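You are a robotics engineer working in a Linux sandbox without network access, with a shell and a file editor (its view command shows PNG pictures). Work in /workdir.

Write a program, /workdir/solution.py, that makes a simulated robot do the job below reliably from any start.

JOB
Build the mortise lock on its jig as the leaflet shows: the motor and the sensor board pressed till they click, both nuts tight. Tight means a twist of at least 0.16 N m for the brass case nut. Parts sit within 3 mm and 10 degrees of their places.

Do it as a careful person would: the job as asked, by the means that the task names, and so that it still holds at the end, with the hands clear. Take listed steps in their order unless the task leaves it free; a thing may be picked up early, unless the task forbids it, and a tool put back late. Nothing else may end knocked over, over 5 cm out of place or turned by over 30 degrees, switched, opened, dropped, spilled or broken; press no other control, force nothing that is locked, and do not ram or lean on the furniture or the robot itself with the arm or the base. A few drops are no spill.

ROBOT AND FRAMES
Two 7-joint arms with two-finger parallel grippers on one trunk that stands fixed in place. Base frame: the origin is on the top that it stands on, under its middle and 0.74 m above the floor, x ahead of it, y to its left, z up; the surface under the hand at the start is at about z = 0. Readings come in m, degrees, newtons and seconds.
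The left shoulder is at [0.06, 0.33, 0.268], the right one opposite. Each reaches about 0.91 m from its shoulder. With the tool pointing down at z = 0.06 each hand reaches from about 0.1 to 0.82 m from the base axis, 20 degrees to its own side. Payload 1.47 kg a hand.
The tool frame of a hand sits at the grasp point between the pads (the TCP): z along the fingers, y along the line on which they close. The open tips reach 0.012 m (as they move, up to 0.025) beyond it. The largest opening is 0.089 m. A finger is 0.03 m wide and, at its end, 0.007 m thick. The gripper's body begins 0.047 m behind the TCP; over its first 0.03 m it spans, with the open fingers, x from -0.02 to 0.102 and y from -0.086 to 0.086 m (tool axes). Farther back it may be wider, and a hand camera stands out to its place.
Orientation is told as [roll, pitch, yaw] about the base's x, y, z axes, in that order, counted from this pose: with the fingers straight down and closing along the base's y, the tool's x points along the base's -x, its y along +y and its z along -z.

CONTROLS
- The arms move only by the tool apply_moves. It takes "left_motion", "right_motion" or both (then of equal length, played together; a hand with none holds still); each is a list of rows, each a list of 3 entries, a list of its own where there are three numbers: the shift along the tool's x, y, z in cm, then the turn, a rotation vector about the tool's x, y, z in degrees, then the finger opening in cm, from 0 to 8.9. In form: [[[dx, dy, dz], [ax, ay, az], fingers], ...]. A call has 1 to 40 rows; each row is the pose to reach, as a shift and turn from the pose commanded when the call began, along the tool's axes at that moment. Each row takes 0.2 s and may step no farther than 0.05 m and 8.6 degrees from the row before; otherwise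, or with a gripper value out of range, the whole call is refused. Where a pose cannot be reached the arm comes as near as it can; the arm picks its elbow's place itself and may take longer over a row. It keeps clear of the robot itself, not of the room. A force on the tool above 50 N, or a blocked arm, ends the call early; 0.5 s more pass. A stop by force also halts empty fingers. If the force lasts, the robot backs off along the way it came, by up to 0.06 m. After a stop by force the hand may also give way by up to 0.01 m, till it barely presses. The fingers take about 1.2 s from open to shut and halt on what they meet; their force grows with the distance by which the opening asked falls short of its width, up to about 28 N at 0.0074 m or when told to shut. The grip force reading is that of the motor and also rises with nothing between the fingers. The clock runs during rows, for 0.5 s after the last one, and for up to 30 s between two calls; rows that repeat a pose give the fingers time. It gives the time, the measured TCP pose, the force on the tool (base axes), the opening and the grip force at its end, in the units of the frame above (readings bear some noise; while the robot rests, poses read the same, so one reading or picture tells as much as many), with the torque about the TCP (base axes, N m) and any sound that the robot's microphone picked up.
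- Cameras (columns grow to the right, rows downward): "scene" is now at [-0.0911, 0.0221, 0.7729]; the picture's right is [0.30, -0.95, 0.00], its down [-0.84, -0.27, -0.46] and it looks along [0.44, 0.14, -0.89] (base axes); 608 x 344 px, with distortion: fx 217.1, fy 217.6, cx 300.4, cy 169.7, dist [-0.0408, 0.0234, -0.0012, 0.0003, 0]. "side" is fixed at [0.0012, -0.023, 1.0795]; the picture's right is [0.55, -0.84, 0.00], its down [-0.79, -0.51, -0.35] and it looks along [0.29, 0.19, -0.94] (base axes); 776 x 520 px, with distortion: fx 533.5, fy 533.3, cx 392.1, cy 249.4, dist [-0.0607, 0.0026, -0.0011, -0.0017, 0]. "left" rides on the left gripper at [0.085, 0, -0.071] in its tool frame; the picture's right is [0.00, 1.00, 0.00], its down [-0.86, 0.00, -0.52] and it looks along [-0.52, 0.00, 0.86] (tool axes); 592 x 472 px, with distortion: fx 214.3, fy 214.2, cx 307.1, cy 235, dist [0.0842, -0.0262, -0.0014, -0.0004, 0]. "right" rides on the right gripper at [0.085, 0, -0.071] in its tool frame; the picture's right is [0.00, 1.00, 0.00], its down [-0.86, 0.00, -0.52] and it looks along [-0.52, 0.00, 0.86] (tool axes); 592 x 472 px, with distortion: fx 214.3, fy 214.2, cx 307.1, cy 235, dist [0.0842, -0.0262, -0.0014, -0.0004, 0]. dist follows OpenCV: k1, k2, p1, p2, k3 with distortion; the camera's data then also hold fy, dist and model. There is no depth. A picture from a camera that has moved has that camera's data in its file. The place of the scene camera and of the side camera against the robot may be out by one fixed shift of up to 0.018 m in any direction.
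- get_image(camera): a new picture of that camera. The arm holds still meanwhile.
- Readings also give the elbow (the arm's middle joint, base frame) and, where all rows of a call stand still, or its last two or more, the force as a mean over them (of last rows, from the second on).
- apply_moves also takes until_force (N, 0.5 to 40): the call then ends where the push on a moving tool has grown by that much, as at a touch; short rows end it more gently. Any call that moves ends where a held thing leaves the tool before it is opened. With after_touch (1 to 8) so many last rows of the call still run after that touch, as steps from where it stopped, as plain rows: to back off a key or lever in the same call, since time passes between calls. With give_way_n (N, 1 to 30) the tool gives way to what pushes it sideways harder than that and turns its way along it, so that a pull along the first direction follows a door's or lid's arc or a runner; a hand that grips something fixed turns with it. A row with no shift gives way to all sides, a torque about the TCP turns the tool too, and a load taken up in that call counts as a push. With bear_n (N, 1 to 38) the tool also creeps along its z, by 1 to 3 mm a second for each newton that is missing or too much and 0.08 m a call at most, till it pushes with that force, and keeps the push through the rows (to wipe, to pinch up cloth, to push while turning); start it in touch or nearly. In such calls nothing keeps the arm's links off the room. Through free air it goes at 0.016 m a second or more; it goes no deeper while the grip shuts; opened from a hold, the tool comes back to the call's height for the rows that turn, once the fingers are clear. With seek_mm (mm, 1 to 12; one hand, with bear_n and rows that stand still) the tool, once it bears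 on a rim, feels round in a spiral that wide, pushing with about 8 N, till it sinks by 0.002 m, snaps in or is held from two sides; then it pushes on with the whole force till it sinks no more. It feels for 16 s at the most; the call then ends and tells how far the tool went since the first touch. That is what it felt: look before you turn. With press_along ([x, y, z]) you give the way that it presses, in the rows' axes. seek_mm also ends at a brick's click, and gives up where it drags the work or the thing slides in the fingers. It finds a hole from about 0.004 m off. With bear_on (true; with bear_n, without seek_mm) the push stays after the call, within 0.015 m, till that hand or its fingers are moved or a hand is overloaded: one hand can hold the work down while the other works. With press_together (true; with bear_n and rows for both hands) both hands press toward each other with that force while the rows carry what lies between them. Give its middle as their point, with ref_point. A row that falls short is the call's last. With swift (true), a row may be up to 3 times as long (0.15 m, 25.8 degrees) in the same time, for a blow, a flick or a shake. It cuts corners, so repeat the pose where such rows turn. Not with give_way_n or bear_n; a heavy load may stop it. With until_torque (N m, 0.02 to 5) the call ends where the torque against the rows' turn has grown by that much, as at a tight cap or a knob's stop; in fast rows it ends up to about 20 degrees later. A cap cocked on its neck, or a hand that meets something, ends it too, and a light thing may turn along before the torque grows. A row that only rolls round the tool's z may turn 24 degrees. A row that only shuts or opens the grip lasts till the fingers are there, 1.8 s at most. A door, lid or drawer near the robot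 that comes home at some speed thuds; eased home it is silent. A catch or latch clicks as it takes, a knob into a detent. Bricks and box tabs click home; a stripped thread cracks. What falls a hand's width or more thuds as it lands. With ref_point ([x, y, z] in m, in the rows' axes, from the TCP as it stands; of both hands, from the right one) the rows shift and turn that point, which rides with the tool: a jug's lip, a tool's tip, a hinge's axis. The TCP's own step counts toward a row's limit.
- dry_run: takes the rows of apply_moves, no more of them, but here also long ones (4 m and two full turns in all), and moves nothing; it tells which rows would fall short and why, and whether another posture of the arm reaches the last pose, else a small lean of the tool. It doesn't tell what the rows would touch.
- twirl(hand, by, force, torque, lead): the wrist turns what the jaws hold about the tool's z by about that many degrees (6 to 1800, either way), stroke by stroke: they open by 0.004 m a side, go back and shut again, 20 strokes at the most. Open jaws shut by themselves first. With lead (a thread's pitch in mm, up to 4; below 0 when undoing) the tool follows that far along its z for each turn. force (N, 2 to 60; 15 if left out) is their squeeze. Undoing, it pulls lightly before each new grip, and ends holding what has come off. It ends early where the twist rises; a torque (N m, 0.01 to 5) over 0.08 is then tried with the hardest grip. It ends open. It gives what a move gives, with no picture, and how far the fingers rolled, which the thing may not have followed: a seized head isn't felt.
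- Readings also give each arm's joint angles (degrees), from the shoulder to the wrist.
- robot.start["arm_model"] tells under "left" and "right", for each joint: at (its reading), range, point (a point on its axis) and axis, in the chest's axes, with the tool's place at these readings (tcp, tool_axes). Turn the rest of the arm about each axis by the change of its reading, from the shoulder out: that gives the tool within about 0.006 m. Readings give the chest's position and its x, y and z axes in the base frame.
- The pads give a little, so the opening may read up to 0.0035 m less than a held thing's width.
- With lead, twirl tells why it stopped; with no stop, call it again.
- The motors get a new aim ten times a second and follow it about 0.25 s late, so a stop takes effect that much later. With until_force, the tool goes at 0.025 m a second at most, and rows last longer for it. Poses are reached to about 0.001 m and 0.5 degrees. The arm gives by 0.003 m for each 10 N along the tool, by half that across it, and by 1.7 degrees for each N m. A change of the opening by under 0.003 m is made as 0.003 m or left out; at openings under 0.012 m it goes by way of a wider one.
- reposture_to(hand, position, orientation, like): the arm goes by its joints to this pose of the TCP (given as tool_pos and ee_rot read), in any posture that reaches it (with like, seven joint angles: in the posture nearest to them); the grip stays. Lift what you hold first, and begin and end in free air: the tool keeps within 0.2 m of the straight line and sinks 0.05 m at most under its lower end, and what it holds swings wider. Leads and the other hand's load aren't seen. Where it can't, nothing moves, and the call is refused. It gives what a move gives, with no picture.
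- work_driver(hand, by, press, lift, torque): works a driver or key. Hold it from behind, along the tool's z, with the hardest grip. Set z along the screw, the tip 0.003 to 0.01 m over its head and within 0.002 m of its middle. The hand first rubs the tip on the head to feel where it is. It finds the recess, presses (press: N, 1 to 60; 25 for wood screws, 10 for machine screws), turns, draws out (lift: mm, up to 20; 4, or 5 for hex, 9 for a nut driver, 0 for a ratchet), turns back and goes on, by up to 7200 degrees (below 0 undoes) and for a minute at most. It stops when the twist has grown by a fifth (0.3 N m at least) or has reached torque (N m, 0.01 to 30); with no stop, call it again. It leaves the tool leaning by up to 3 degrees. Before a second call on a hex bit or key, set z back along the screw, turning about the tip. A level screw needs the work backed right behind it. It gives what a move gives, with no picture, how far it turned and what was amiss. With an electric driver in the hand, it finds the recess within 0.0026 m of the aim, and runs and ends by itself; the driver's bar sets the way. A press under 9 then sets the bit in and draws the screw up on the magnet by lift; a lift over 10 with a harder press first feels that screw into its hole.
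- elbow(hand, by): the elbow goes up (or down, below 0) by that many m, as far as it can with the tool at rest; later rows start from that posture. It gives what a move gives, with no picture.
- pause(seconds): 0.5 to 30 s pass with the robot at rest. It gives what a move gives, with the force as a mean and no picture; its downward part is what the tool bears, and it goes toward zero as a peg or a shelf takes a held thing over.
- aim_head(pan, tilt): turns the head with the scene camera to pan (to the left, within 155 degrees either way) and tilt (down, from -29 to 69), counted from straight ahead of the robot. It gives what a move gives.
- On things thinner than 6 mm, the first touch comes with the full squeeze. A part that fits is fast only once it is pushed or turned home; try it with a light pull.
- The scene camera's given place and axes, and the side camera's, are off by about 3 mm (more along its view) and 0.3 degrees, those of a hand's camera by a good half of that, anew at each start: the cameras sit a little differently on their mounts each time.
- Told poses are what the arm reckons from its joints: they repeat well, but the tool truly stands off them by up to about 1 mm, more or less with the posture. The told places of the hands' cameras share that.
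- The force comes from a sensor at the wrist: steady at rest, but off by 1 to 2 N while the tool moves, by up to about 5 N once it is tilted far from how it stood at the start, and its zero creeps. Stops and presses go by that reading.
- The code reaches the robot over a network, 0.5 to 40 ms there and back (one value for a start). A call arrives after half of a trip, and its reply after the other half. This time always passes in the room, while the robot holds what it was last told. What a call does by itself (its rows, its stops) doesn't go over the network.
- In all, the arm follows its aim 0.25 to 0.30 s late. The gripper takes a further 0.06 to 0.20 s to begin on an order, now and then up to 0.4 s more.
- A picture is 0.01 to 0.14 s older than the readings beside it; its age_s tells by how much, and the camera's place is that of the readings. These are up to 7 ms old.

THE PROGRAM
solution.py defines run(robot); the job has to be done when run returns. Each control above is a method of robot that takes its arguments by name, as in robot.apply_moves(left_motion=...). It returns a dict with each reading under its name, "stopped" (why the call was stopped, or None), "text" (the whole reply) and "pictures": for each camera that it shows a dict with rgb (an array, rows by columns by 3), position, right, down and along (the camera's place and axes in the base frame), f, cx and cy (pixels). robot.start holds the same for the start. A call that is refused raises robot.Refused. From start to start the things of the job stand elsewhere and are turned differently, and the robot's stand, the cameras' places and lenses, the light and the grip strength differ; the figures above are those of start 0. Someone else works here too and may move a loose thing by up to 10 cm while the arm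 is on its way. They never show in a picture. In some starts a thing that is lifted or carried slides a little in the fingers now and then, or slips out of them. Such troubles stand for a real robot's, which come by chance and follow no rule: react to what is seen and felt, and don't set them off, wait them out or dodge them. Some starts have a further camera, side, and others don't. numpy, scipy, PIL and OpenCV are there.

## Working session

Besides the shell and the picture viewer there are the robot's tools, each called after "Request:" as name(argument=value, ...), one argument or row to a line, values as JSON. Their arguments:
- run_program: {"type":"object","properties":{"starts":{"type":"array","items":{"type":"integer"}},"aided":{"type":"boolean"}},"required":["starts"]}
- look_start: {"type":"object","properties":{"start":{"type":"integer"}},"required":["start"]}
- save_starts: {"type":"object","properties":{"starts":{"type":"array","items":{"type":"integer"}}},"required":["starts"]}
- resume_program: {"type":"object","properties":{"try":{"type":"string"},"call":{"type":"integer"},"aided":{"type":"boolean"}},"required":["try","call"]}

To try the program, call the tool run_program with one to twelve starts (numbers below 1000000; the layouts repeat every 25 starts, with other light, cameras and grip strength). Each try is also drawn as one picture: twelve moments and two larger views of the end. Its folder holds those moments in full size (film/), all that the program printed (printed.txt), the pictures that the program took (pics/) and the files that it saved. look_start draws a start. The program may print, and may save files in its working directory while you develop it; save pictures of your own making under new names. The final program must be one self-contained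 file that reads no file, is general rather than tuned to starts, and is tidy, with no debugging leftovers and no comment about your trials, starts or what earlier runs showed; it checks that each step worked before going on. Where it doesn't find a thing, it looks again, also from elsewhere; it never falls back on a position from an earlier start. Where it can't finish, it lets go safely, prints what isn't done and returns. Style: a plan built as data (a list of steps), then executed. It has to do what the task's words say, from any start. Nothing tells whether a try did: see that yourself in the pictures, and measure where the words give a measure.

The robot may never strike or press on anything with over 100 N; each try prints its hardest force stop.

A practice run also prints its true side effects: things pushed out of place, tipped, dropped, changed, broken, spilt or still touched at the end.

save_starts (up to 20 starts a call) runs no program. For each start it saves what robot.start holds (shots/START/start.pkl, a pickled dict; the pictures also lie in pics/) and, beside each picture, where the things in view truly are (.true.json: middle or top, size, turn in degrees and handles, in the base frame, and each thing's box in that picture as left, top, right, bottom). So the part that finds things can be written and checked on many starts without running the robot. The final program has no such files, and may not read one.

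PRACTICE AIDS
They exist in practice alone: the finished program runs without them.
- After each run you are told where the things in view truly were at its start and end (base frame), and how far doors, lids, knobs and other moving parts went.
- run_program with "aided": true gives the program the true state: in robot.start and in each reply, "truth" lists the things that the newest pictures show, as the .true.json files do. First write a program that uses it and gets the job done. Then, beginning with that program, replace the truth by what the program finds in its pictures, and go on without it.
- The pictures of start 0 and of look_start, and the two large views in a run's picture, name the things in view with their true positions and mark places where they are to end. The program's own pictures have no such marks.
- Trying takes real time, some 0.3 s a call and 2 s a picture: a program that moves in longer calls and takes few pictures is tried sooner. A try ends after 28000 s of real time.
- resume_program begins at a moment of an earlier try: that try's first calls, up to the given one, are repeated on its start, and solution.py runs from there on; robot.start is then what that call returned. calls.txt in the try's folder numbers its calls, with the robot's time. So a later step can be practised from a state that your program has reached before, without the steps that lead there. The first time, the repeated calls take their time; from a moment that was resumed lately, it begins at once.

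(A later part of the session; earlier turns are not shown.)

```bash
cd /workdir && cat src/h_job.py
```

```text
# ---------------------------------------------------------------- carrying out the steps

@dataclass
class Way:
    """How a part is to be taken."""
    cost: float
    arm: Arm
    tool: np.ndarray            # the tool in the part's frame as it lies
    width: float
    opening: float
    squares: bool = False
    turn: float = 0.0           # the part's turn from how it lies to how it is seated, where it is symmetric


def tightness(gap):
    return np.inf if gap < 0.2 else 2.0 / min(gap, 5.0) - 0.4


class Job(Bench):
    """The steps of the plan, each tried anew until its part is found in its seat."""

    def __init__(self, robot):
        super().__init__(robot)
        self.misses = []                # tool poses at which a grip has failed in this step
        self.slides = 0                 # how often its part has seemed to slide in the fingers
        self.tight = False              # whether its part has been screwed tight

    def seat(self, step, turn=0.0):
        return self.jig.pose @ pose(*step.seat, turn)

    def straddle(self, part, tool, width):
        """The cost of bringing the open fingers down around a part, and the opening for it."""
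        tools = [tool @ pose(z=-back) for back in ((2,) if tool[2, 2] < -0.99 else (2, 25, 60))]
        failed = sum(norm(untwist(inv(tool) @ miss) * [1, 1, 1, 0.5, 0.5, 0.5]) < 5 for miss in self.misses)
        return min((tightness(self.room(tools, width + spare, part) - 0.5) + cost + 2 * failed, width + spare)
                   for spare, cost in ((10, 0), (5, 0.6)))

    def ways(self, step, part):
        """The ways in which the hand fits both around the part and into the lock, the best first."""
        grip, ways = step.grip, []
        for rank, tool in grip.tools() if tilt_of(part.pose) < 50 else ():
            rank += 0.3 * (apply(inv(tool), part.shape.centre)[0] < -3)
            takes, sets = [], []
            for turn in np.arange(0, 360, part.period or 15):
                there, here = pose(z=step.drop) @ self.seat(step, turn) @ tool, part.pose @ pose(yaw=turn) @ tool
                sets.append((there, tightness(self.room([there], grip.width + 4, part)), turn))
                takes.append((here, *self.straddle(part, here, grip.width), turn))
            for arm in self.arms:
                best = [sorted((cost + arm.strain(T), *rest) for T, cost, *rest in options)[:2] for options in (takes, sets)]
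                for (cost, opening, turn), (more, seat_turn) in itertools.product(*best):
                    ways.append(Way(rank + cost + more, arm, pose(yaw=turn) @ tool, grip.width, opening,
                                    grip.squares, seat_turn - turn))
        return sorted((way for way in ways if way.cost < np.inf), key=lambda way: way.cost)

    def rough_ways(self, part):
        """Ways to take a part that only serve to move it or to set it upright, the best first."""
        grips = [(cost + best_rest(part, tool, width)[0], tool, width) for cost, tool, width in pinches(part)]
        options = [(cost + arm.strain(part.pose @ tool), arm, tool, width)
                   for cost, tool, width in grips for arm in self.arms]
        ways = []
        for cost, arm, tool, width in sorted((o for o in options if o[0] < np.inf), key=lambda o: o[0]):
            more, opening = self.straddle(part, part.pose @ tool, width)
            if more < np.inf:
                ways.append(Way(cost + more, arm, tool, width, opening))
            if len(ways) == 60:
                break
        return sorted(ways, key=lambda way: way.cost)

    def choose(self, part, ways, step=None):
        """The first of the ways that the arm can follow, or None."""
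        for way in ways[:30]:
            self.take_turn(way.arm)
            here = part.pose @ way.tool
            stops = [aloft(here, 110), raised(here, 30), here, pose(z=30) @ here]
            if step:
                there = self.seat(step, way.turn) @ way.tool
                stops += [raised(there, 60), there]
            if way.arm.reaches(stops):
                trace('way', way, here, stops[-1])
                return way
        return None

    def two_looks(self, arm, tool, rise):
        """Pictures from just before a pose and from straight over it, where the hand ends."""
        near = self.lifted(arm, tool, rise)
        options = (self.lifted(arm, near @ pose(x, y)) for x, y in ((-65, 0), (-20, 50), (-20, -50)))
        far = next((T for T in options if arm.strain(T) < np.inf and arm.reaches([near, T, near])), raised(near, 50))
        return [self.look(arm, far), self.look(arm, near)]

    def take(self, part, way):
        """Looks at a part closely, grips it and lifts it; tells whether it lay as the way was planned for."""
        arm = way.arm
        self.draw_back(arm, 0, way.opening)
        self.misses.append(part.pose @ way.tool)
        if not self.see(part, self.two_looks(arm, part.pose @ way.tool, 30)):
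            self.misses.pop()
            return False
        goal = part.pose @ way.tool
        over = raised(goal, arm.aim[2, 3] - goal[2, 3])
        if (arm.feel(over, raised(goal, 6), step=4) or arm.feel(goal)) and arm.tool[2, 3] > goal[2, 3] + 2.8:
            raise Setback(f'the fingers met something over the {part.name}')
        arm.set_gap(0)
        trace('gripped', arm, way.width)
        if not max(way.width - 4, SHUT) < arm.opening < way.width + 2:
            raise Setback(f'the {part.name} is not rightly between the fingers')
        # The pads centre the part, and square it if it has flat sides.
        slip = untwist(inv(goal) @ arm.tool)
        hold = inv(way.tool @ pose(slip[0], 0, slip[2], 0 if way.squares else slip[5]))
        arm.held, arm.hold, arm.width = part, hold, max(way.width, arm.opening)
        arm.hold = self.see_held(arm, arm.picture(), [0.1, 0.1, 0, 0, 0, 1.5 if part.period else 0]).pose
        rest = arm.aim
        if arm.feel(pose(z=8) @ rest, step=4, force=12):
            self.let_go(arm)
            raise Setback(f'the {part.name} is stuck')
        self.misses.pop()
        arm.go(self.lifted(arm, pose(z=30) @ rest, gap=10), step=15)
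        return True

    @staticmethod
    def see_held(arm, view, prior, reach=4.0, start=None):
        """Fits the held part's pose in the tool's frame; the prior is given in the tool's axes."""
        middle, camera = apply(arm.hold, arm.held.shape.middle) * [0, 0, 1], inv(view.pose) @ view.tool
        fit = fit_edges(arm.held.shape, [view], lambda x: [camera @ about(middle, x) @ arm.hold],
                        np.maximum(prior, 1e-3), reach, start=start)
        fit.pose = about(middle, fit.x) @ arm.hold
        trace('held', arm, view, fit, start)
        return fit

    def watch_hold(self, arm, view):
        """Measures the held part anew; one that has slid far has to be laid down and taken again."""
        spin = bool(arm.held.period)
        fit = self.see_held(arm, view, [0.05, 0.05, 0.2, 0, 0.5, 0.2 * spin])
        starts = [[0, 0, z, 0, pitch, 0] for z in (0, 2.5, 5, 8) for pitch in (0, -10, 10, -20, 20)]
        slid = max((self.see_held(arm, view, [0.2, 0.1, 4, 0, 10, 0.5 * spin], 5, x) for x in starts),
                   key=lambda f: f.match)
        best = slid if slid.match > 1.15 * fit.match + 0.05 and self.slides < 3 else fit
        before, after = (view.pixels(apply(view.tool @ T, arm.held.shape.facets[0])) for T in (arm.hold, best.pose))
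        trace('slid', arm, fit, slid, norm(after - before, axis=1).mean())
        arm.hold = best.pose
        if norm(after - before, axis=1).mean() > 3 and self.slides < 3:
            self.slides += 1
            raise Setback(f'the {arm.held.name} has slid in the fingers')

    def let_go(self, arm):
        arm.held.pose, arm.held = arm.tool @ arm.hold, None
        arm.set_gap(arm.width + 4.5)
        arm.go(raised(arm.aim, 6), step=3)
        self.draw_back(arm, 26, arm.gap)

    def spots(self, arm):
        """Places of bare mat with room around them, the nearest to the held part first."""
        part, here = arm.held, (arm.aim @ arm.hold)[:2, 3]
        radius = norm(part.shape.points - part.shape.centre, axis=1).max()
        distances = cdist(self.bare[:, :2], [arm.base, *COLUMNS.values()])
        spots = self.bare[(self.bare[:, 2] > radius + 14) & (distances[:, 0] < 560) & (distances.min(1) > 240), :2]
        spots = spots[spots[:, 0] > arm.base[0] + 50]
        rings = np.concatenate([disc(0, 0, r) for r in np.linspace(0, 1, 5)])
        for thing in self.known(part):
            points = (spots[:, None] + rings * (radius + (80 if thing.tall else 16))).reshape(-1, 2)
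            spots = spots[thing.clearance(level(points, 1.0)).reshape(-1, len(rings)).min(1) > 4]
        return sorted(spots, key=lambda xy: norm(xy - here))

    def lay_outs(self, arm, step):
        """Poses of the held part on free spots, as upright as may be and easily taken again, each with the tool's."""
        part = arm.held
        _, rest, release = best_rest(part, inv(arm.hold), arm.width)
        for xy in self.spots(arm)[:60:4]:
            options = []
            for turn in range(0, 360, 30):
                part.pose = pose(*xy, 0, turn) @ rest
                tool = pose(*xy, 0, turn) @ release @ inv(arm.hold)
                cost = abs(arm.wrist(tool) - arm.wrist(arm.aim)) / 90 + arm.strain(tool)
                cost += self.straddle(part, tool, arm.width)[0]
                if cost < np.inf and step and part.period:
                    cost += min((way.cost for way in self.ways(step, part)), default=20)
                options.append((cost, part.pose, tool))
            for cost, lying, tool in sorted(options, key=lambda option: option[0]):
                if cost < np.inf and arm.reaches([pose(z=30) @ tool, tool, raised(tool, 30)]):
                    yield lying, tool
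                    break

    def vacant(self, arm, lying):
        """Tells from a picture whether the mat is still bare where the held part is to lie."""
        view, shape = self.look(arm), arm.held.shape
        cover_up(view, view.free, shape.solids, view.tool @ arm.hold, 8)
        spots = apply(lying, shape.facets[0][::10])[:, None, :2] + disc(0, 0, 10, 8)
        uv = view.pixels(level(spots.reshape(-1, 2), 0.0))[None]
        seen = view.look_up(view.free, uv) > 0
        taken = (view.look_up(colour_image(view, 'mat'), uv)[seen] < 0.2).sum() / (seen.sum() + 20)
        trace('vacant', view, uv[seen], taken)
        return taken < 0.1

    def set_down(self, arm, step=None):
        """Lays the held part on the mat; an early touch counts as the mat once it has come at two spots."""
        part, touches = arm.held, []
        for lying, tool in self.lay_outs(arm, step):
            with contextlib.suppress(NoWay):
                self.travel(arm, self.lifted(arm, pose(z=30) @ tool))
                if not self.vacant(arm, lying):
                    continue
                arm.feel(pose(z=25) @ tool, pose(z=6) @ tool, step=4) or arm.feel(pose(z=-1.5) @ tool)
                early = arm.tool[2, 3] - tool[2, 3]
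                trace('laid', arm, early)
                if early < 3 or any(abs(early - touch) < 1.5 for touch in touches):
                    self.let_go(arm)
                    part.lay(lying)
                    return
                touches.append(early)
                arm.go(pose(z=30) @ tool)
        raise Setback(f'there is no place for the {part.name}')

    def height(self, arm):
        """How high the held part is over the floor of the case."""
        return (inv(self.jig.pose) @ arm.tool @ arm.hold)[2, 3]

    def lower(self, step, way):
        """Carries the held part over its seat and feels it down, a little aside each time that it catches."""
        arm, low, (x, y, _) = way.arm, step.seat[2] + step.drop, step.seat

        def tool_for(dx, dy, height):
            return upright(self.jig.pose @ pose(x + dx, y + dy, height, way.turn)) @ inv(arm.hold)

        views = self.two_looks(arm, tool_for(0, 0, low), POST_TOP + 6 - low)
        self.see_jig(views)
        self.watch_hold(arm, views[-1])
        top = self.height(arm)
        for dx, dy in ((0, 0), (0, -0.4), (0.8, 0), (-0.8, 0), (0, -1.0), (0, 0.8), (1.6, -0.3), (-1.6, -0.3)):
            stops = [tool_for(dx, dy, top)]
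            if step.shy:
                stops = [tool_for(dx, dy - 1.3, top), tool_for(dx, dy - 1.3, step.shy + 1), tool_for(dx, dy, step.shy)]
            for force in (5, 10):
                touched = arm.feel(*stops, tool_for(dx, dy, low - (0 if step.drop else 2)), force=force)
                trace('lowered', arm, step, touched, untwist(inv(self.jig.pose) @ arm.tool @ arm.hold))
                if self.height(arm) < low + step.proud:
                    return
                stops = []
            top = max(self.height(arm) + 4, (step.shy or 0) + 4)
            arm.go(raised(arm.aim, top - self.height(arm)))
        raise Setback(f'the {arm.held.name} does not go into its seat')

    def place(self, arm, step, part):
        """Lets the part go in its seat; tells whether it is seen there."""
        self.let_go(arm)
        return self.check(arm, step, part)

    def press(self, arm, step, part):
        """Presses on the part with the shut fingers, harder and harder, until it clicks."""
        self.let_go(arm)
        over = arm.aim
        arm.set_gap(0)
        top = raised(over, self.seat(step)[2, 3] + part.shape.high[2] + tip_reach(0) - over[2, 3])
        for _ in range(3):
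            if 'snap' not in arm.heard:
                arm.feel(raised(top, 8), step=4) or arm.feel(raised(top, -3))
                trace('note', 'press touch', arm.tool[2, 3] - top[2, 3], arm.force)
                while 'snap' not in arm.heard and arm.force[2] < 46 and arm.aim[2, 3] > top[2, 3] - 22:
                    arm.push(np.clip((48 - arm.force[2]) / 3.3, 0.5, 3))
                    if arm.reply['stopped']:
                        break
                trace('note', 'pressed', arm.tool[2, 3] - top[2, 3], arm.force, arm.heard)
                arm.go(raised(top, 6), over, step=4)
        if 'snap' not in arm.heard:
            raise Setback(f'the {part.name} does not click')
        return True

    def screw(self, arm, step, part):
        """Runs the nut down its post until it is tight; tells whether it is seen down on the cover."""
        start, turns, rolled = arm.aim, self.height(arm) - step.seat[2], 0.0
        part.pose, arm.held = self.seat(step), None
        while rolled < 360 * (turns + 5):
            stopped = arm.twirl(1800, force=15, torque=NUT_TORQUE, lead=1.0)
            rolled += max(arm.reply['fingers rolled'], 100)
            trace('note', 'twirled', self.height(arm), rolled, stopped, arm.heard)
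            if stopped:
                break
            arm.go(pose(z=arm.tool[2, 3] - start[2, 3]) @ start)
        arm.go(raised(arm.aim, 6), step=3)
        if not (stopped and 'torque asked' in stopped):
            raise Setback(f'the {part.name} does not get tight')
        self.tight = True
        return self.check(arm, step, part)

    def check(self, arm, step, part):
        """Tells from two pictures whether a part sits in its seat."""
        self.draw_back(arm, 0, max(arm.gap, 50))
        views = self.glance(arm, [arm.aim, arm.aim @ pose(x=-65)])
        seat = self.seat(step)
        others = [(thing.shape, thing.pose) for thing in (self.jig, *self.fitted)]
        fit = fit_pose(part.shape.behind(seat, others), views, seat, [1, 1, 1, 2, 2, 3 if part.period else 0], 5)
        trace('check', step, part, views, fit, untwist(inv(self.jig.pose) @ fit.pose))
        part.pose = fit.pose
        if fit.match > 0.3 and self.seated(step, part):
            return True
        part.lose()
        return False

    def seated(self, step, part):
        return part.alike(part.pose, self.seat(step), 2.7, 8)

    def attempt(self, step, part):
        """Brings a part a stage nearer to its seat; tells whether it sits there."""
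        if part.pose is None:
            self.hunt(part, [self.seat(step)])
            if self.seated(step, part) and (step.finish == 'place' or self.tight):
                return True
        way = self.choose(part, self.ways(step, part), step)
        if way is None:
            way = self.choose(part, self.rough_ways(part))
            if way is None:
                raise Setback(f'there is no way to take the {part.name}')
            if self.take(part, way):
                self.set_down(way.arm, step)
            return False
        if not self.take(part, way):
            return False
        way.arm.heard = ''
        self.lower(step, way)
        return getattr(self, step.finish)(way.arm, step, part)

    def recover(self, step=None):
        """Draws the working hand back into free air, and lays down what it still holds."""
        arm = self.working
        if arm.held and arm.opening < SHUT:
            arm.held.pose, arm.held = arm.tool @ arm.hold, None
        if arm.held:
            arm.width = arm.opening
        elif arm.gap == 0:
            arm.set_gap(arm.opening + 5)
        arm.go(self.lifted(arm, arm.aim, 30), step=8)
        if arm.held:
            self.set_down(arm, step)
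            return True
        return False

    def build(self, step):
        """Fits the step's part; after a setback the part is looked for anew, unless it was in the hand."""
        part = next(t for t in self.things if t.name == step.part and t not in self.fitted)
        self.misses, self.slides, self.tight, trouble = [], 0, False, None
        for attempt in range(16):
            trace('step', self, step, attempt)
            try:
                if trouble and not self.recover(step):
                    part.lose()
                trouble = None
                if self.attempt(step, part):
                    self.fitted[part], part.pose = pose(*step.seat), self.seat(step)
                    return
            except (Setback, self.robot.Refused) as setback:
                trace('note', 'SETBACK', setback)
                trouble = setback
        raise Setback(trouble or f'the {part.name} does not stay in its seat')

    def withdraw(self):
        """Empties the working hand and parks it."""
        for _ in range(3):
            with contextlib.suppress(Setback, self.robot.Refused):
                self.recover()
                self.travel(self.working, PARKED[self.working.side])
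                return


def run(robot):
    job, steps = Job(robot), list(PLAN)
    try:
        job.survey()
        while steps:
            job.build(steps[0])
            steps.pop(0)
    except (Setback, robot.Refused) as setback:
        print(f'Stopped because {setback}. Not fitted: {", ".join(step.part for step in steps)}.')
    if job.working:
        job.withdraw()
```

```bash
cd /workdir && cat exp/devtrace.py build.py rv.py tr.sh py.sh tmp/sub.py
```

```text
# ---- development only
import time as _time, pickle as _pickle, os as _os
np.set_printoptions(precision=2, suppress=True, linewidth=220)
_log = open('trace.txt', 'w'); _S = dict(calls=0, pics=0, crops=[], step='survey', truth={}, n=0, t=0)
_NAME={'brass latch bolt':'latch bolt','red bolt spring':'spring','bronze follower':'follower','steel dead bolt':'dead bolt','brass tumbler plate':'brass tumbler','blue tumbler plate':'blue tumbler','copper tumbler plate':'copper tumbler','large white gear':'white gear','small black gear':'black gear','yellow spacer sleeve':'sleeve','mortise case cover':'cover','square handle bar':'bar','brass case nut':'nut','worm drive motor':'motor','bolt sensor board':'sensor board'}
class _Robot:
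    def __init__(s, r): s._r = r; s.start = r.start; s.Refused = r.Refused
    def __getattr__(s, k):
        f = getattr(s._r, k)
        def call(**kw):
            d = f(**kw); _S['calls'] += 1
            if 't' in d: _S['t'] = d['t']
            if d.get('truth'): _S['truth'] = d['truth']
            extra = {a: b for a, b in d.items() if a not in s.start and a not in ('truth',) and 'mean force' not in a and 'stopped in row' not in a and 'joints allow' not in a and 'out of reach' not in a}
            if extra and k not in ('get_image', 'dry_run'): _p('   extra', k, str(extra)[:300])
            return d
        return call
def _p(*a): print(f"[{_S['calls']} {_S['t']:.0f}s]", *a, file=_log, flush=True)
def _u(T): u = untwist(T); return np.r_[u[:3], tilt_of(T), yaw_of(T)]
def _h(T): p, y, l = split(T); return np.r_[p, y, norm(l)]
def _crop(view, shape, T, text, size=260, pad=14):
    C = inv(view.pose) @ T; s = Sites(view, shape, C, 2.0, spacing=3.0); uv = view.project(apply(C, shape.points))
    x0, y0 = np.clip(uv.min(0) - pad, 0, [view.width - 8, view.height - 8]).astype(int); x1, y1 = np.clip(uv.max(0) + pad, [x0 + 8, y0 + 8], [view.width, view.height]).astype(int)
    k = size / max(x1 - x0, y1 - y0); im = cv2.resize(view.rgb[y0:y1, x0:x1, ::-1].astype(np.uint8), None, fx=k, fy=k, interpolation=cv2.INTER_CUBIC)
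    for p in s.uv:
        q = (p - [x0, y0] + 0.5) * k - 0.5; cv2.circle(im, (int(q[0] * 16), int(q[1] * 16)), 10, (255, 0, 255), -1, cv2.LINE_AA, 4)
    out = np.zeros((size + 2, size + 2, 3), np.uint8); out[:im.shape[0], :im.shape[1]] = im
    cv2.putText(out, f'{view.index} {text}', (3, 12), 0, 0.4, (0, 255, 255), 1, cv2.LINE_AA); _S['crops'].append(out)
def _flush():
    c = _S['crops']
    if c:
        c += [c[0] * 0] * (-len(c) % 7); cv2.imwrite(f"fit_{_S['n']:02d}_{_S['step'].replace(' ', '_')}.jpg", np.vstack([np.hstack(c[i:i + 7]) for i in range(0, len(c), 7)]), [1, 92])
    _S['crops'] = []; _S['n'] += 1
def _true(name, T):
    best = None
    for t in _S['truth']:
        if _NAME.get(t['name']) == name:
            sh = SHAPES[name]; c = apply(T, (sh.low + sh.high) / 2); e = np.r_[c - 1000 * np.array(t['centre']), wrap(yaw_of(T) - t['yaw']), t['tilt']]
            if best is None or norm(e[:2]) < norm(best[:2]): best = e
    return '' if best is None else f'err {best}'
_views = []
def trace(kind, *a):
    if kind == 'picture':
        v = a[0]; _S['pics'] += 1; v.index = _S['pics']; _S['last'] = _S.get('last', [])[-2:] + [v]
        _views.append(dict(index=v.index, side=v.arm.side, tool=v.tool, told=v.told, mount=v.arm.mount, span=v.arm.span, opening=v.arm.opening, held=v.arm.held and v.arm.held.name, hold=v.arm.hold, focal=v.focal, centre=v.centre, dist=v.dist, truth=_S['truth'], step=_S['step']))
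        _pickle.dump(_views, open('views.pkl', 'wb'))
    elif kind == 'play':
        arm, n, guard, stopped, miss = a
        if stopped or norm(miss[:3]) > 1.5 or _os.environ.get('ALL') or True: _p('  play', arm.side, n, guard or '', (stopped or '')[:110].replace(": the force on the tool changed by as much as was asked; the commanded pose now lies on the row's line", ' TOUCH')[:90], _h(arm.tool), 'miss', miss[[0, 1, 2, 5]], 'F', arm.force, f'w {arm.opening:.1f}')
    elif kind == 'dry':
        if 'short' in a[1]: _p('  dry', a[1][:200].replace('\n', ' '))
    elif kind == 'candidate': _p('   cand', a[0], np.array(a[1:4]), a[4][[0, 1, 5]])
    elif kind in ('found', 'refound', 'hunted'): _p(kind, a[0].name, a[1].worth and (round(float(a[1].worth), 3), round(float(a[1].match), 2), _u(a[1].pose)))
    elif kind == 'calibrated': _p(kind, a[0].side, a[1].x[6:], round(a[1].match, 2), untwist(a[2]))
    elif kind == 'see':
        part, views, fit = a
        if fit.pose is None: return _p('see', part.name, 'NOTHING')
        _p('see', part.name, f'm {fit.match:.2f} c {tint(views, part.shape, fit.pose):.2f}', _u(fit.pose), 'd', fit.x, _true(part.name, fit.pose))
        for v in views: _crop(v, part.shape, fit.pose, 'see')
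    elif kind == 'held':
        arm, v, fit, start = a
        if start is None: _p('held', f'm {fit.match:.2f} n {fit.length:.0f}', fit.x, _true(arm.held.name, v.tool @ fit.pose)); _crop(v, arm.held.shape, v.tool @ fit.pose, 'held', pad=30)
    elif kind == 'slid': _p('slid?', f'{a[1].match:.2f} -> {a[2].match:.2f} px {a[3]:.1f}', a[2].x)
    elif kind == 'vacant':
        _p('vacant', len(a[1]), f'taken {a[2]:.2f}'); im = a[0].rgb[:, :, ::-1].astype(np.uint8).copy()
        for p in a[1][::5]: cv2.circle(im, (int(p[0]), int(p[1])), 0, (255, 0, 255))
        _S['crops'].append(im[110:372, 170:432])
    elif kind == 'guess': _S.setdefault('guesses', []).append(a)
    elif kind == 'examined':
        part, place, fit = a; g = sorted(_S.pop('guesses', []), key=lambda o: -o[1].worth)
        _p('examined', part.name, place, f'worth {fit.worth:.2f}', *(() if fit.pose is None else (f'm {fit.match:.2f} s {g[0][2]:.2f} c {g[0][3]:.2f} sh {g[0][4]:.2f} su {g[0][5]:.2f}', _u(part.righted(fit.pose)), _true(part.name, part.righted(fit.pose)), 'next', [round(float(o[1].worth), 2) for o in g if not part.alike(o[1].pose, fit.pose, 4, 15)][:2])))
        for v in _S['last'][-3:] if fit.pose is not None else (): _crop(v, part.shape, fit.pose, 'hunt', pad=30)
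    elif kind == 'laid': _p('laid', f'early {a[1]:.1f}', _u(a[0].held.righted(a[0].tool @ a[0].hold)), 'hand', _h(a[0].tool))
    elif kind == 'jig':
        shape, views, fit = a; _p('jig', f'm {fit.match:.2f}', untwist(fit.pose)); _crop(views[-1], shape, fit.pose, 'jig')
    elif kind == 'way':
        way, here, there = a; _p('way', way.arm.side, f'cost {way.cost:.2f} open {way.opening:.1f}', _h(here), _h(there))
    elif kind == 'gripped': _p('gripped', f'{a[0].opening:.1f} of {a[1]}', a[0].force, a[0].reply[a[0].side + '_grip_force'])
    elif kind == 'lowered': _p('lowered', a[2], a[3] - np.r_[a[1].seat, 0, 0, 0], a[0].force)
    elif kind == 'check':
        step, part, views, fit, u = a; _p('check', part.name, f'm {fit.match:.2f}', u - np.r_[step.seat, 0, 0, 0], _true(part.name, fit.pose))
        for v in views: _crop(v, part.shape, fit.pose, 'check', pad=30)
    elif kind == 'step':
        job, step, attempt = a; _flush(); _S['step'] = step.part; _p('=====', PLAN.index(step), step.part, attempt, f'cpu {_time.process_time():.0f}')
        r = job.robot; job.robot = None
        for arm in job.arms: arm.robot = None
        state = dict(calls=_S['calls'], pics=_S['pics'], index=PLAN.index(step), job={k: v for k, v in job.__dict__.items() if k not in ('things', 'fixed', 'jig', 'tray', 'fitted', 'arms', 'working')}, fixed=[t.__dict__ for t in job.fixed], things=[t.__dict__ for t in job.things], fitted={job.things.index(t): T for t, T in job.fitted.items()}, arms=[{k: v for k, v in arm.__dict__.items() if k != 'held'} for arm in job.arms], held=[arm.held and job.things.index(arm.held) for arm in job.arms], working=job.working and job.arms.index(job.working))
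        _pickle.dump(state, open(f"state_{_S['calls']:04d}.pkl", 'wb')); job.robot = r
        for arm in job.arms: arm.robot = r
    else: _p(kind, *[str(x).replace('\n', ' | ') for x in a])
_run = run
if HOOK: exec(open(HOOK).read())
def run(robot):
    robot = _Robot(robot)
    try:
        if RESUME:
            st = _pickle.load(open(RESUME, 'rb')); job = Job(robot); _S['calls'] = st['calls']
            job.__dict__.update({k: v for k, v in st['job'].items() if k != 'robot'})
            job.fixed = [Thing(d['name'], pose=d['pose'], tall=d['tall']) for d in st['fixed']]
            order = []
            for d in st['things']:
                t = next(t for t in job.things if t.name == d['name'] and t not in order); order.append(t); t.__dict__.update({k: d[k] for k in ('pose', 'foot', 'last')})
            for arm, d in zip(job.arms, st['arms']): arm.__dict__.update({k: v for k, v in d.items() if k != 'robot'})
            job.fitted = {order[i]: T for i, T in st['fitted'].items()}; job.working = None if st['working'] is None else job.arms[st['working']]
            if 'hook' in globals(): hook(job)
            for step in PLAN[st['index']:STOP]: job.build(step)
            job.withdraw()
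        else:
            del PLAN[STOP:]; _run(robot)
    except Exception:
        import traceback; _p(traceback.format_exc()); print(traceback.format_exc()[-600:])
    _flush(); import resource; _p('end', f'cpu {_time.process_time():.0f} mem {resource.getrusage(0).ru_maxrss >> 10}')
import sys,glob,re
src=''.join(open(f).read() for f in sorted(glob.glob('/workdir/src/*.py')))
if sys.argv[1]=='final':
    src=re.sub(r'^ *trace\(.*\)\n','',src,flags=re.M)
else:
    kw=dict(a.split('=') for a in sys.argv[2:])
    src+=f"\nRESUME={kw.get('resume')!r}\nSTOP={kw.get('stop',99)}\nHOOK={kw.get('hook')!r}\n"+open('/workdir/exp/devtrace.py').read()
compile(src,'solution.py','exec');open('/workdir/solution.py','w').write(src);print(len(src.splitlines()),'lines')
from dev import *
import json,os
class A: pass
def load_views(run):
    d=glob.glob(f'/workdir/runs/{run}*')[0];meta=pickle.load(open(d+'/views.pkl','rb'))
    fs=[f for f in sorted(glob.glob(d+'/pics/*.png'),key=lambda f:int(os.path.basename(f).split('_')[0])) if not os.path.basename(f).startswith('000') and ('left' in f or 'right' in f)]
    V=[None]
    pos=[1000*np.array(json.load(open(f[:-4]+'.json'))['position']) for f in fs];k=0;pairs=[]
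    for m in meta:
        while k<len(fs) and norm(pos[k]-m['told'][:3,3])>0.2: k+=1
        if k<len(fs): pairs.append((m,fs[k]));k+=1
    for m,f in pairs:
        j=json.load(open(f[:-4]+'.json'));j['rgb']=cv2.imread(f)[:,:,::-1];v=View(j);v.told=m['told'];v.focal=m['focal'];v.centre=m['centre'];v.dist=m['dist']
        v.m=m;v.file=f;v.index=m['index'];v.tool=m['tool'];v.pose=v.told@m['mount'];v.arm=A();v.arm.held=None;v.arm.side=m['side']
        v.free[int(v.centre[1]+0.73*v.focal[1]):]=0
        for fg in finger_poses(m['span'] if m['held'] else m['opening']): cover_up(v,v.free,FINGER_PIECES,v.tool@fg,5 if np.allclose(m['mount'],np.eye(4)) else 1)
        V.append(v)
    return V
def bgr(v): return v.rgb[:,:,::-1].astype(np.uint8)
class FakeRobot:
    def __init__(s): s.start=pickle.load(open('/workdir/shots/0/start.pkl','rb'))
def load_job(path):
    st=pickle.load(open(path,'rb'));job=Job(FakeRobot())
    job.__dict__.update({k:v for k,v in st['job'].items() if k!='robot'})
    job.fixed=[Thing(d['name'],pose=d['pose'],tall=d['tall']) for d in st['fixed']]
    order=[]
    for d in st['things']:
        t=next(t for t in job.things if t.name==d['name'] and t not in order);order.append(t);t.__dict__.update({k:d[k] for k in ('pose','foot','last')})
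    for arm,d in zip(job.arms,st['arms']): arm.__dict__.update({k:v for k,v in d.items() if k!='robot'})
    job.fitted={order[i]:T for i,T in st['fitted'].items()};job.working=None if st['working'] is None else job.arms[st['working']]
    return job,PLAN[st['index']]
def gaps(job,tool,opening,apart=()):
    sk=hand_skin(opening);P=apply(tool,sk[:,:3]);out=[]
    for t in job.known(*apart):
        g=t.clearance(P)-sk[:,3]
        if g.min()<6: out.append((t.name,round(float(g.min()),1),sk[g.argmin(),:3].round(0).tolist()))
    return out
#!/bin/bash
# usage: tr.sh RUN [from-pattern] [lines] [all]
f=$(ls -d /workdir/runs/$1*|head -1)/trace.txt
awk -v p="${2:-=====}" '$0~p{f=1} f' $f | if [ -z "$4" ]; then grep -v " cand \|found\|play" ; else grep -v " cand \|found"; fi | awk '!(/ dry / && prev) {print} {prev=/ dry /}' | sed 's/  */ /g; s/np.float64//g; s/array//g' | cut -c1-${W:-190} | head -${3:-60}
#!/bin/bash
cd /workdir && PYTHONPATH=$PYTHONPATH:/workdir exec python "$@"
def sub(f,a,b):
    f='/workdir/src/'+[x for x in __import__('os').listdir('/workdir/src') if x.startswith(f+'_')][0] if len(f)==1 else f
    s=open(f).read();assert s.count(a)==1,(f,a,s.count(a));open(f,'w').write(s.replace(a,b))
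def between(f,a,z,b):
    f='/workdir/src/'+[x for x in __import__('os').listdir('/workdir/src') if x.startswith(f+'_')][0] if len(f)==1 else f
    s=open(f).read();assert s.count(a)==1,(f,a,s.count(a));i=s.index(a);j=s.index(z,i+1) if z else len(s);open(f,'w').write(s[:i]+b+s[j:])
```

```bash
cd /workdir && W=230 ./tr.sh 022_start1 "===== 2 dead" 110 all
```

```text
[163 175s] ===== 2 dead bolt 0 cpu 16
[164 175s] way left cost 2.89 open 31.6 [501.93 562.27 31.87 -17.53 0. ] [501.93 562.27 61.87 -17.53 0. ]
[168 193s] play left 24 [564.2 543.2 141.7 -17.6 0.32] miss [-0.13 0.57 0.17 0.07] F [ 0.1 -0.4 0. ] w 31.2
[172 195s] play left 5 [501.8 562.5 61.3 -17.7 0.14] miss [0.19 0.18 0.57 0.17] F [ 0.3 -0.3 0.1] w 31.2
[173 195s] see dead bolt m 0.74 c 0.84 [515.87 522.67 -0. 0. -17.19] d [-0. 0. -0. -0. -0. 0.] err [-0.13 -1.33 -0.35 0.81 0. ]
[174 198s] play left 7 {'until_force': 4.0} [501.7 561.3 38.2 -17.2 0.14] miss [-0.04 -0.48 -0.33 0.01] F [ 0. -0.1 0.4] w 31.2
[175 199s] play left 5 {'until_force': 4.0} [501.9 561.4 31.2 -17.2 0.22] miss [-0.2 -0.33 0.67 0.01] F [ 0.3 -0.1 0.5] w 31.2
[176 200s] gripped 22.4 of 21.6 [0.5 0.5 0.1] 27.4
[177 200s] held m 0.60 n 398 [-0.11 -0.18 -0. 0. -0. -0.06] err [-0.07 -0.92 -0.26 -0.13 0. ]
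[178 201s] play left 2 {'until_force': 12} [502.3 560.9 39.6 -17.2 0.1] miss [-0.67 -0.59 0.07 0.01] F [ 0.2 -0.1 -1.2] w 22.4
[179 203s] play left 3 stopped in row 3 (left hand): the held thing left the tool; the commanded pose is now the [501.6 561.1 62. -17.2 0.2] miss [ 0.05 -0.6 -0.33 0.01] F [0. 0.1 0.1] w 0.0
[179 203s] note SETBACK the dead bolt slipped in the fingers
[179 203s] ===== 2 dead bolt 1 cpu 28
[181 205s] play left 5 [501.5 561.5 92. -17.2 0.22] miss [ 0.11 0.35 -0. -0. ] F [ 0.4 -0.2 -0.4] w 4.0
[183 208s] play left 8 [515.9 521.9 102. -66.9 0.14] miss [-0.13 0.35 0. -0.26] F [ 0.1 -0.1 -0.1] w 4.0
[187 212s] play left 13 [ 515.5 521.7 101.8 -157.2 0.14] miss [-0.09 0.16 0.2 0.04] F [ 0.3 -0.1 -0.2] w 4.0
[191 216s] play left 13 [515.7 521.7 101.8 112.8 0.2] miss [ 0.23 -0.09 0.2 0.04] F [ 0.3 -0.1 -0.1] w 4.0
[193 216s] examined dead bolt [515.53 521.88 38.54] worth 0.69 m 0.70 s 1.81 c 0.90 sh 1.41 su 0.98 [506.48 527.31 0.78 0.9 -23.95] err [ 0.38 -0.6 0.43 0.05 0. ] next [0.37, 0.37]
[194 216s] way left cost 2.84 open 31.6 [497.01 567.89 31.87 -23.95 0. ] [497.01 567.89 61.87 -23.95 0. ]
[195 234s] play left 2 [515.3 521.7 110.4 112.8 0.2] miss [-0. 0.31 -0.46 0.03] F [ 0.2 -0.3 -0.2] w 4.0
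[199 242s] play left 32 [556.4 542.1 141.6 -24. 0. ] miss [0.26 0.54 0.27 0.05] F [ 0.3 -0.5 0.3] w 32.0
[203 245s] play left 5 [496.8 567.9 61.2 -24.1 0. ] miss [ 0.2 -0.07 0.67 0.15] F [ 0.1 -0.2 -0.2] w 32.0
[204 245s] see dead bolt m 0.71 c 0.88 [506.43 527.35 0. 0. -23.49] d [ 0. -0. 0. -0. -0. -0.] err [ 0.43 -0.65 -0.35 0.51 0. ]
[205 247s] play left 7 {'until_force': 4.0} [496.8 567.7 37.4 -23.6 0. ] miss [-0.08 -0.04 0.47 0.11] F [ 0.2 -0.1 -0.1] w 32.0
[206 248s] play left 4 {'until_force': 4.0} [496.8 567.8 32.2 -23.5 0. ] miss [-0.05 0.06 -0.33 0.01] F [ 0.4 -0.3 0.3] w 32.0
[207 250s] gripped 22.4 of 21.6 [0.3 0.3 1. ] 27.8
[208 250s] held m 0.54 n 406 [-0.19 -0.27 -0. 0. -0. -0.02] err [ 0.54 -0.91 -0.35 0.53 0. ]
[209 251s] play left 2 {'until_force': 12} [496.9 567.4 39.6 -23.5 0.1] miss [-0.28 -0.29 0.37 0.01] F [ 0. -0.2 -1.4] w 22.4
[210 252s] play left 3 [497. 567.9 62.5 -23.5 0. ] miss [-0.18 0.21 -0.53 0.01] F [ 0.4 -0.2 -1.3] w 22.4
[213 255s] play left 12 [251.7 571. 62.2 0.1 0.36] miss [ 0.34 -0.56 0.1 -0.13] F [ 0.2 -0.4 -1.2] w 22.4
[214 255s] vacant 793 taken 0.00
[215 257s] play left 7 {'until_force': 4.0} [252. 571.1 38.4 0.1 0.14] miss [ 0.04 -0.46 -0.1 -0.13] F [ 0.3 -0.2 -1. ] w 22.4
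[216 259s] play left 6 {'until_force': 4.0} [252.4 571.5 32.3 0.1 0.22] miss [-0.36 -0.06 -1.5 -0.13] F [ 0.1 -1. 3. ] w 22.4
[216 259s] laid early 0.0 [277.74 538.04 0.15 0.22 0.13] hand [252.4 571.5 32.3 0.1 0.22]
[218 262s] play left 4 [252.3 571.2 37.7 0.1 0.22] miss [-0.16 -0.35 -0.45 -0.09] F [ 0.2 -0.4 0.1] w 26.8
[219 263s] play left 3 [251.9 571.2 63.3 0.1 0.2] miss [ 0.24 -0.27 0.08 -0.07] F [ 0.1 -0.4 0.1] w 26.8
[219 263s] ===== 2 dead bolt 2 cpu 46
[220 263s] way left cost 2.90 open 43.8 [277.18 565.6 30.43 -90. 0. ] [ 335.53 165.68 45.43 -179.95 0. ]
[224 267s] play left 13 [277.5 500.6 60.6 -90. 0.1] miss [ 0. 0.32 -0.17 -0. ] F [ 0.1 -0.1 0. ] w 43.6
[228 270s] play left 3 [276.4 565.4 59.9 -89.9 0.1] miss [-0.2 -0.78 0.53 -0.1 ] F [ 0.3 -0.2 0.1] w 43.6
[229 270s] see dead bolt m 0.69 c 0.96 [277.14 537.51 -0. 0. 0.17] d [ 0. 0. -0. -0. -0. -0.] err [-0.86 -1.49 -0.35 0.17 0. ]
[230 272s] play left 7 {'until_force': 4.0} [276.8 564.7 35.9 -89.9 0.1] miss [-0.31 -0.26 0.53 0.07] F [ 0.5 -0.1 0.1] w 43.6
[231 273s] play left 4 {'until_force': 4.0} [276.9 565. 30.1 -90. 0.1] miss [-0.01 -0.15 0.33 0.17] F [ 0.4 -0.1 0.3] w 43.6
[232 275s] gripped 34.0 of 33.8 [ 0.3 -0.4 0.4] 27.8
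[233 275s] held m 0.62 n 420 [-0.02 -0.12 -0. 0. -0. 0.1 ] err [-0.17 -1.47 -0.4 -0.1 0. ]
[234 276s] play left 2 {'until_force': 12} [276.9 564.9 38.2 -90. 0.1] miss [-0.11 -0.11 0.13 0.12] F [ 0.1 -0.4 -1.2] w 34.0
[235 277s] play left 3 [276.8 565.6 60.8 -90. 0.1] miss [ 0.59 -0.21 -0.47 0.12] F [ 0.3 -0.1 -1.1] w 34.0
[238 281s] play left 15 [ 270.8 165.3 83.6 -179.6 0.3] miss [ 0.36 0.09 -1.4 -0.25] F [ 0.1 0. -1.1] w 34.0
[241 282s] play left 3 [ 336.2 165.9 83. -179.7 0.2] miss [ 0.76 -0.34 -0.8 -0.15] F [ 0.4 -0.4 -1.1] w 34.0
[242 282s] jig m 0.67 [303.7 169.71 14.96 -0.18 -0. -89.93]
[242 282s] held m 0.58 n 418 [ 0.04 0.03 0.59 0. 0.55 -0.24] err [-1.17 -0.3 1.59 -0.56 4. ]
[242 282s] slid? 0.58 -> 0.72 px 3.4 [ 0.01 0.07 1.32 -0. 3.4 -0.45]
[242 282s] note SETBACK the dead bolt has slid in the fingers
[242 282s] ===== 2 dead bolt 3 cpu 46
[243 284s] play left 5 [ 335.8 165.9 113.2 -179.6 0.2] miss [ 0.13 -0.2 -0.76 -0.2 ] F [ 0.4 -0.2 -1.3] w 34.0
[246 286s] play left 9 stopped in row 4 (left hand): the held thing left the tool; the commanded pose is now the [306.6 72.3 92. 167.69 1.58] miss [ 19.93 -157.34 -31.79 -18.04] F [ 0.1 0. -0.3] w 0.0
[246 286s] note SETBACK the dead bolt slipped in the fingers
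[246 286s] ===== 2 dead bolt 4 cpu 47
[248 288s] play left 5 [307.3 72. 121.8 167.6 1.46] miss [-0.03 -0.12 0.2 0.1 ] F [ 0.1 -0.3 0.1] w 4.0
[250 291s] play left 8 [ 279.8 77.9 102.1 -138.9 0.1] miss [ 0.1 0.69 -0.1 -0.03] F [ 0. -0.4 0.1] w 4.0
[254 295s] play left 13 [279.4 78.1 101.7 131. 0.2] miss [0.27 0.07 0.3 0.07] F [0.1 0. 0.1] w 4.0
[258 299s] play left 13 [279.4 78.2 101.7 41.2 0.1] miss [ 0.01 -0.2 0.3 -0.13] F [ 0.4 -0.1 0.2] w 4.0
[260 300s] examined dead bolt [279.27 78.35 68.22] worth 0.09 m 0.30 s 1.27 c 0.46 sh 0.82 su 0.79 [ -49.94 94.17 15.54 89.76 -101.43] err [-356.58 -8.23 -8.43 176.57 160. ] next [0.08, 0.07]
[262 314s] play left 28 [ 145.1 565.1 219.5 -110. 0.3] miss [ 0.03 -0.44 0.5 0. ] F [ 0.1 -0.4 0.5] w 4.0
[266 317s] play left 7 [ 306.5 682.8 219. -124.8 0.3] miss [ 0.38 -0.44 1. -0.2 ] F [ 0.3 -0.2 -0.1] w 4.0
[269 321s] play left 16 [429.2 569.3 219.4 123. 0.3] miss [0.39 0.03 0.6 0. ] F [ 0.3 -0.3 0.1] w 4.0
[273 324s] play left 11 [535. 448.7 219.9 44. 0.1] miss [0.21 0.42 0.1 0. ] F [ 0.1 -0.3 0.2] w 4.0
[277 328s] play left 13 [382.8 78.1 219.8 51.8 0.32] miss [-0.24 0.55 0.2 0.2 ] F [ 0. -0.1 -0.1] w 4.0
[281 333s] play left 16 [484.7 216.6 219.6 165. 0.1] miss [-0.42 -0.38 0.4 -0. ] F [ 0.1 -0.2 0. ] w 4.0
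[285 336s] play left 6 [ 491.5 414. 219.4 -169.2 0.14] miss [-0.4 -0.12 0.6 0.2 ] F [ 0.1 -0.5 0.1] w 4.0
[288 338s] play left 8 [ 256.2 466.5 219.3 -145. 0.14] miss [-0.99 0.72 0.7 -0. ] F [0.6 0. 0.4] w 4.0
[291 340s] play left 7 [288.5 309.7 219.8 175. 0.3] miss [-0.6 0.31 0.2 0. ] F [ 0.3 -0.1 0.1] w 4.0
[294 342s] play left 7 [229.6 160.3 219.5 135.2 0.3] miss [-0.08 0.07 0.5 -0.2 ] F [0.5 0. 0.2] w 4.0
[297 346s] play left 17 [ 199.9 619.7 300.1 -114.9 0.2] miss [-0.31 0.04 -0.1 -0.1 ] F [ 0.2 -0.3 0. ] w 4.0
[299 349s] play right 13 [ 199.8 -30.4 219.7 -115.1 0.1] miss [0.61 0.09 0.3 0.1 ] F [0.5 0. 0.2] w 88.8
[302 352s] play right 12 [313.5 30.8 219.8 -35.1 0.36] miss [-0.71 0.95 0.2 0.1 ] F [ 0.2 -0.1 0.2] w 88.8
[306 355s] play right 7 [ 451.9 -130.4 220. -62.8 0.32] miss [-0.07 -0.2 0. -0.2 ] F [0.6 0.3 0.2] w 88.8
[309 357s] play right 6 [ 499.9 -315.1 220.5 -88. 0.1] miss [-0.46 0.15 -0.5 0. ] F [0.5 0.3 0.4] w 88.8
[312 360s] play right 13 [ 459.8 -330.1 219.5 180. 0.1] miss [-0.2 0.1 0.5 -0. ] F [0.5 0. 0.2] w 88.8
[316 363s] play right 6 [ 295.9 -288. 219.9 -170. 0.1] miss [-0.39 -0.4 0.1 0. ] F [0.4 0.5 0.4] w 88.8
[319 365s] play right 6 [ 227.3 -143.6 219.8 -132.1 0.2] miss [ 0.47 -0.4 0.2 0.1 ] F [0.5 0.3 0.4] w 88.8
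[322 369s] play right 9 [ 329.9 -399.8 250.1 164.9 0.1] miss [-0.15 -0.17 -0.1 0.1 ] F [0.1 0.4 0.7] w 88.8
[324 372s] play left 13 [558.2 749.3 142.2 -49.8 0.22] miss [-1.19 0.32 -0.2 -0.01] F [ 0.2 -0.1 0.4] w 4.0
[328 376s] play left 13 [ 556.9 750.1 142.3 -139.9 0.1] miss [-0.15 -0.26 -0.3 0.09] F [-0.1 -0.2 0.5] w 4.0
[332 380s] play left 13 [557.3 750.4 142. 130.1 0.28] miss [-0.23 -0.35 0. 0.09] F [ 0.5 -0.2 0.2] w 4.0
[334 382s] examined dead bolt [557.18 750. 52. ] worth 0.13 m 0.39 s 0.13 c 0.51 sh 1.70 su 0.65 [441.05 584. 57.79 66.39 -5.37] err [143.76 489.89 37.26 -87.37 160. ] next [0.1, 0.1]
[334 382s] examined dead bolt [-22.82 66. 52. ] worth 0.00
[336 396s] play left 16 [ 200.5 619.9 300.5 -115. 0.14] miss [ 0.12 0.5 -0.5 0. ] F [ 0.4 -0.4 0.2] w 4.0
[337 396s] examined dead bolt [ -22.82 -318. 28. ] worth 0.00
[339 402s] play right 14 [ 280.9 -422.6 102.4 67.5 0.2] miss [ 0.66 0.03 -0.4 -0.08] F [0.7 0.1 0.3] w 88.8
[343 406s] play right 13 [ 281.4 -421.8 102.3 157.3 0.14] miss [ 0.12 -0.27 -0.3 0.12] F [0.5 0.2 0.3] w 88.8
[347 410s] play right 13 [ 281.3 -421.8 102.3 -112.4 0.14] miss [ 0.23 0.03 -0.3 -0.18] F [0.9 0.2 0.2] w 88.8
[349 411s] examined dead bolt [ 281.18 -422. 28. ] worth 0.05 m 0.27 s 0.04 c 0.48 sh 0.84 su 0.70 [ 268.69 -244.71 28.81 33.42 -2.7 ] err [ -28.27 -342.07 12.03 -84.7 160. ] next [0.04, 0.04]
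[351 418s] play right 3 [ 329.4 -421.7 102. -109.1 0.14] miss [0.35 0.11 0. 0.23] F [0.5 0.5 0.6] w 88.8
[354 421s] play right 13 [ 329.2 -422.1 102.4 161.1 0. ] miss [ 0.05 0.09 -0.4 0.03] F [0.7 0.4 0.6] w 88.8
[358 425s] play right 13 [ 328.8 -422.1 101.8 71.2 0. ] miss [ 0.22 0.33 0.2 -0.07] F [0.8 0.4 0.4] w 88.8
[360 426s] examined dead bolt [ 329.18 -422. 28. ] worth 0.05 m 0.43 s 0.12 c 0.25 sh 0.23 su 0.68 [ 262.03 -211.44 47.87 87.19 -150.95] err [ -31.78 -320.99 24.29 127.05 160. ] next [0.05, 0.04]
[360 426s] note SETBACK the dead bolt is not to be seen
[360 426s] ===== 2 dead bolt 5 cpu 79
[361 431s] play right 5 [ 329.5 -422. 132. 71.3 0. ] miss [-0.17 -0.4 -0.06 -0.15] F [0.7 0.2 0.3] w 88.8
[363 435s] play right 18 [279.2 78.6 100.5 151.9 0.32] miss [-0.18 -0.18 1.5 -0.13] F [1. 0.1 0.3] w 88.8
[366 439s] play right 13 [ 279.7 78.4 101.5 -118.5 0.1] miss [0.24 0.35 0.5 0.27] F [0.7 0.1 0.4] w 88.8
[370 443s] play right 13 [279.9 78.3 102. -28.3 0.32] miss [-0.58 0.25 0. 0.07] F [0.7 0.2 0.6] w 88.8
[372 444s] examined dead bolt [279.27 78.35 68.22] worth 0.16 m 0.67 s 0.53 c 0.62 sh 0.36 su 0.68 [ 12.65 -79.19 43.87 106.66 179.24] err [-291.31 -186.95 17.39 97.24 160. ] next [0.14, 0.13]
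[374 455s] play right 15 [ 7.6 -84.7 398. 12.2 0.22] miss [-0.95 0.05 0. 0.07] F [0.4 0.2 0.2] w 88.8
[377 458s] play right 13 [ 7.3 -84.8 398.4 -77.6 0. ] miss [ 0.01 0.63 -0.4 -0.13] F [0.4 0.2 0.3] w 88.8
[381 463s] play right 13 [ 6.5 -85. 398.3 -167.8 0.14] miss [-0.19 0.01 -0.3 0.07] F [0.7 0.4 0.4] w 88.8
[383 464s] examined dead bolt [ 6.69 -84.95 41.39] worth 0.14 m 0.34 s 0.85 c 0.82 sh 1.33 su 0.76 [ -36.81 -328.17 19.6 164.19 -89.77] err [-335.66 -432.37 -12.73 -171.77 160. ] next [0.13, 0.09]
[385 475s] play right 9 [ 200.2 -30.9 219.6 -114.8 0.32] miss [ 0.33 0.66 0.4 -0.2 ] F [0.5 0.6 0.6] w 88.8
[389 478s] play right 11 [312.3 30.9 220.5 -35. 0.22] miss [ 0.33 0.35 -0.5 -0. ] F [0.5 0. 0.7] w 88.8
```

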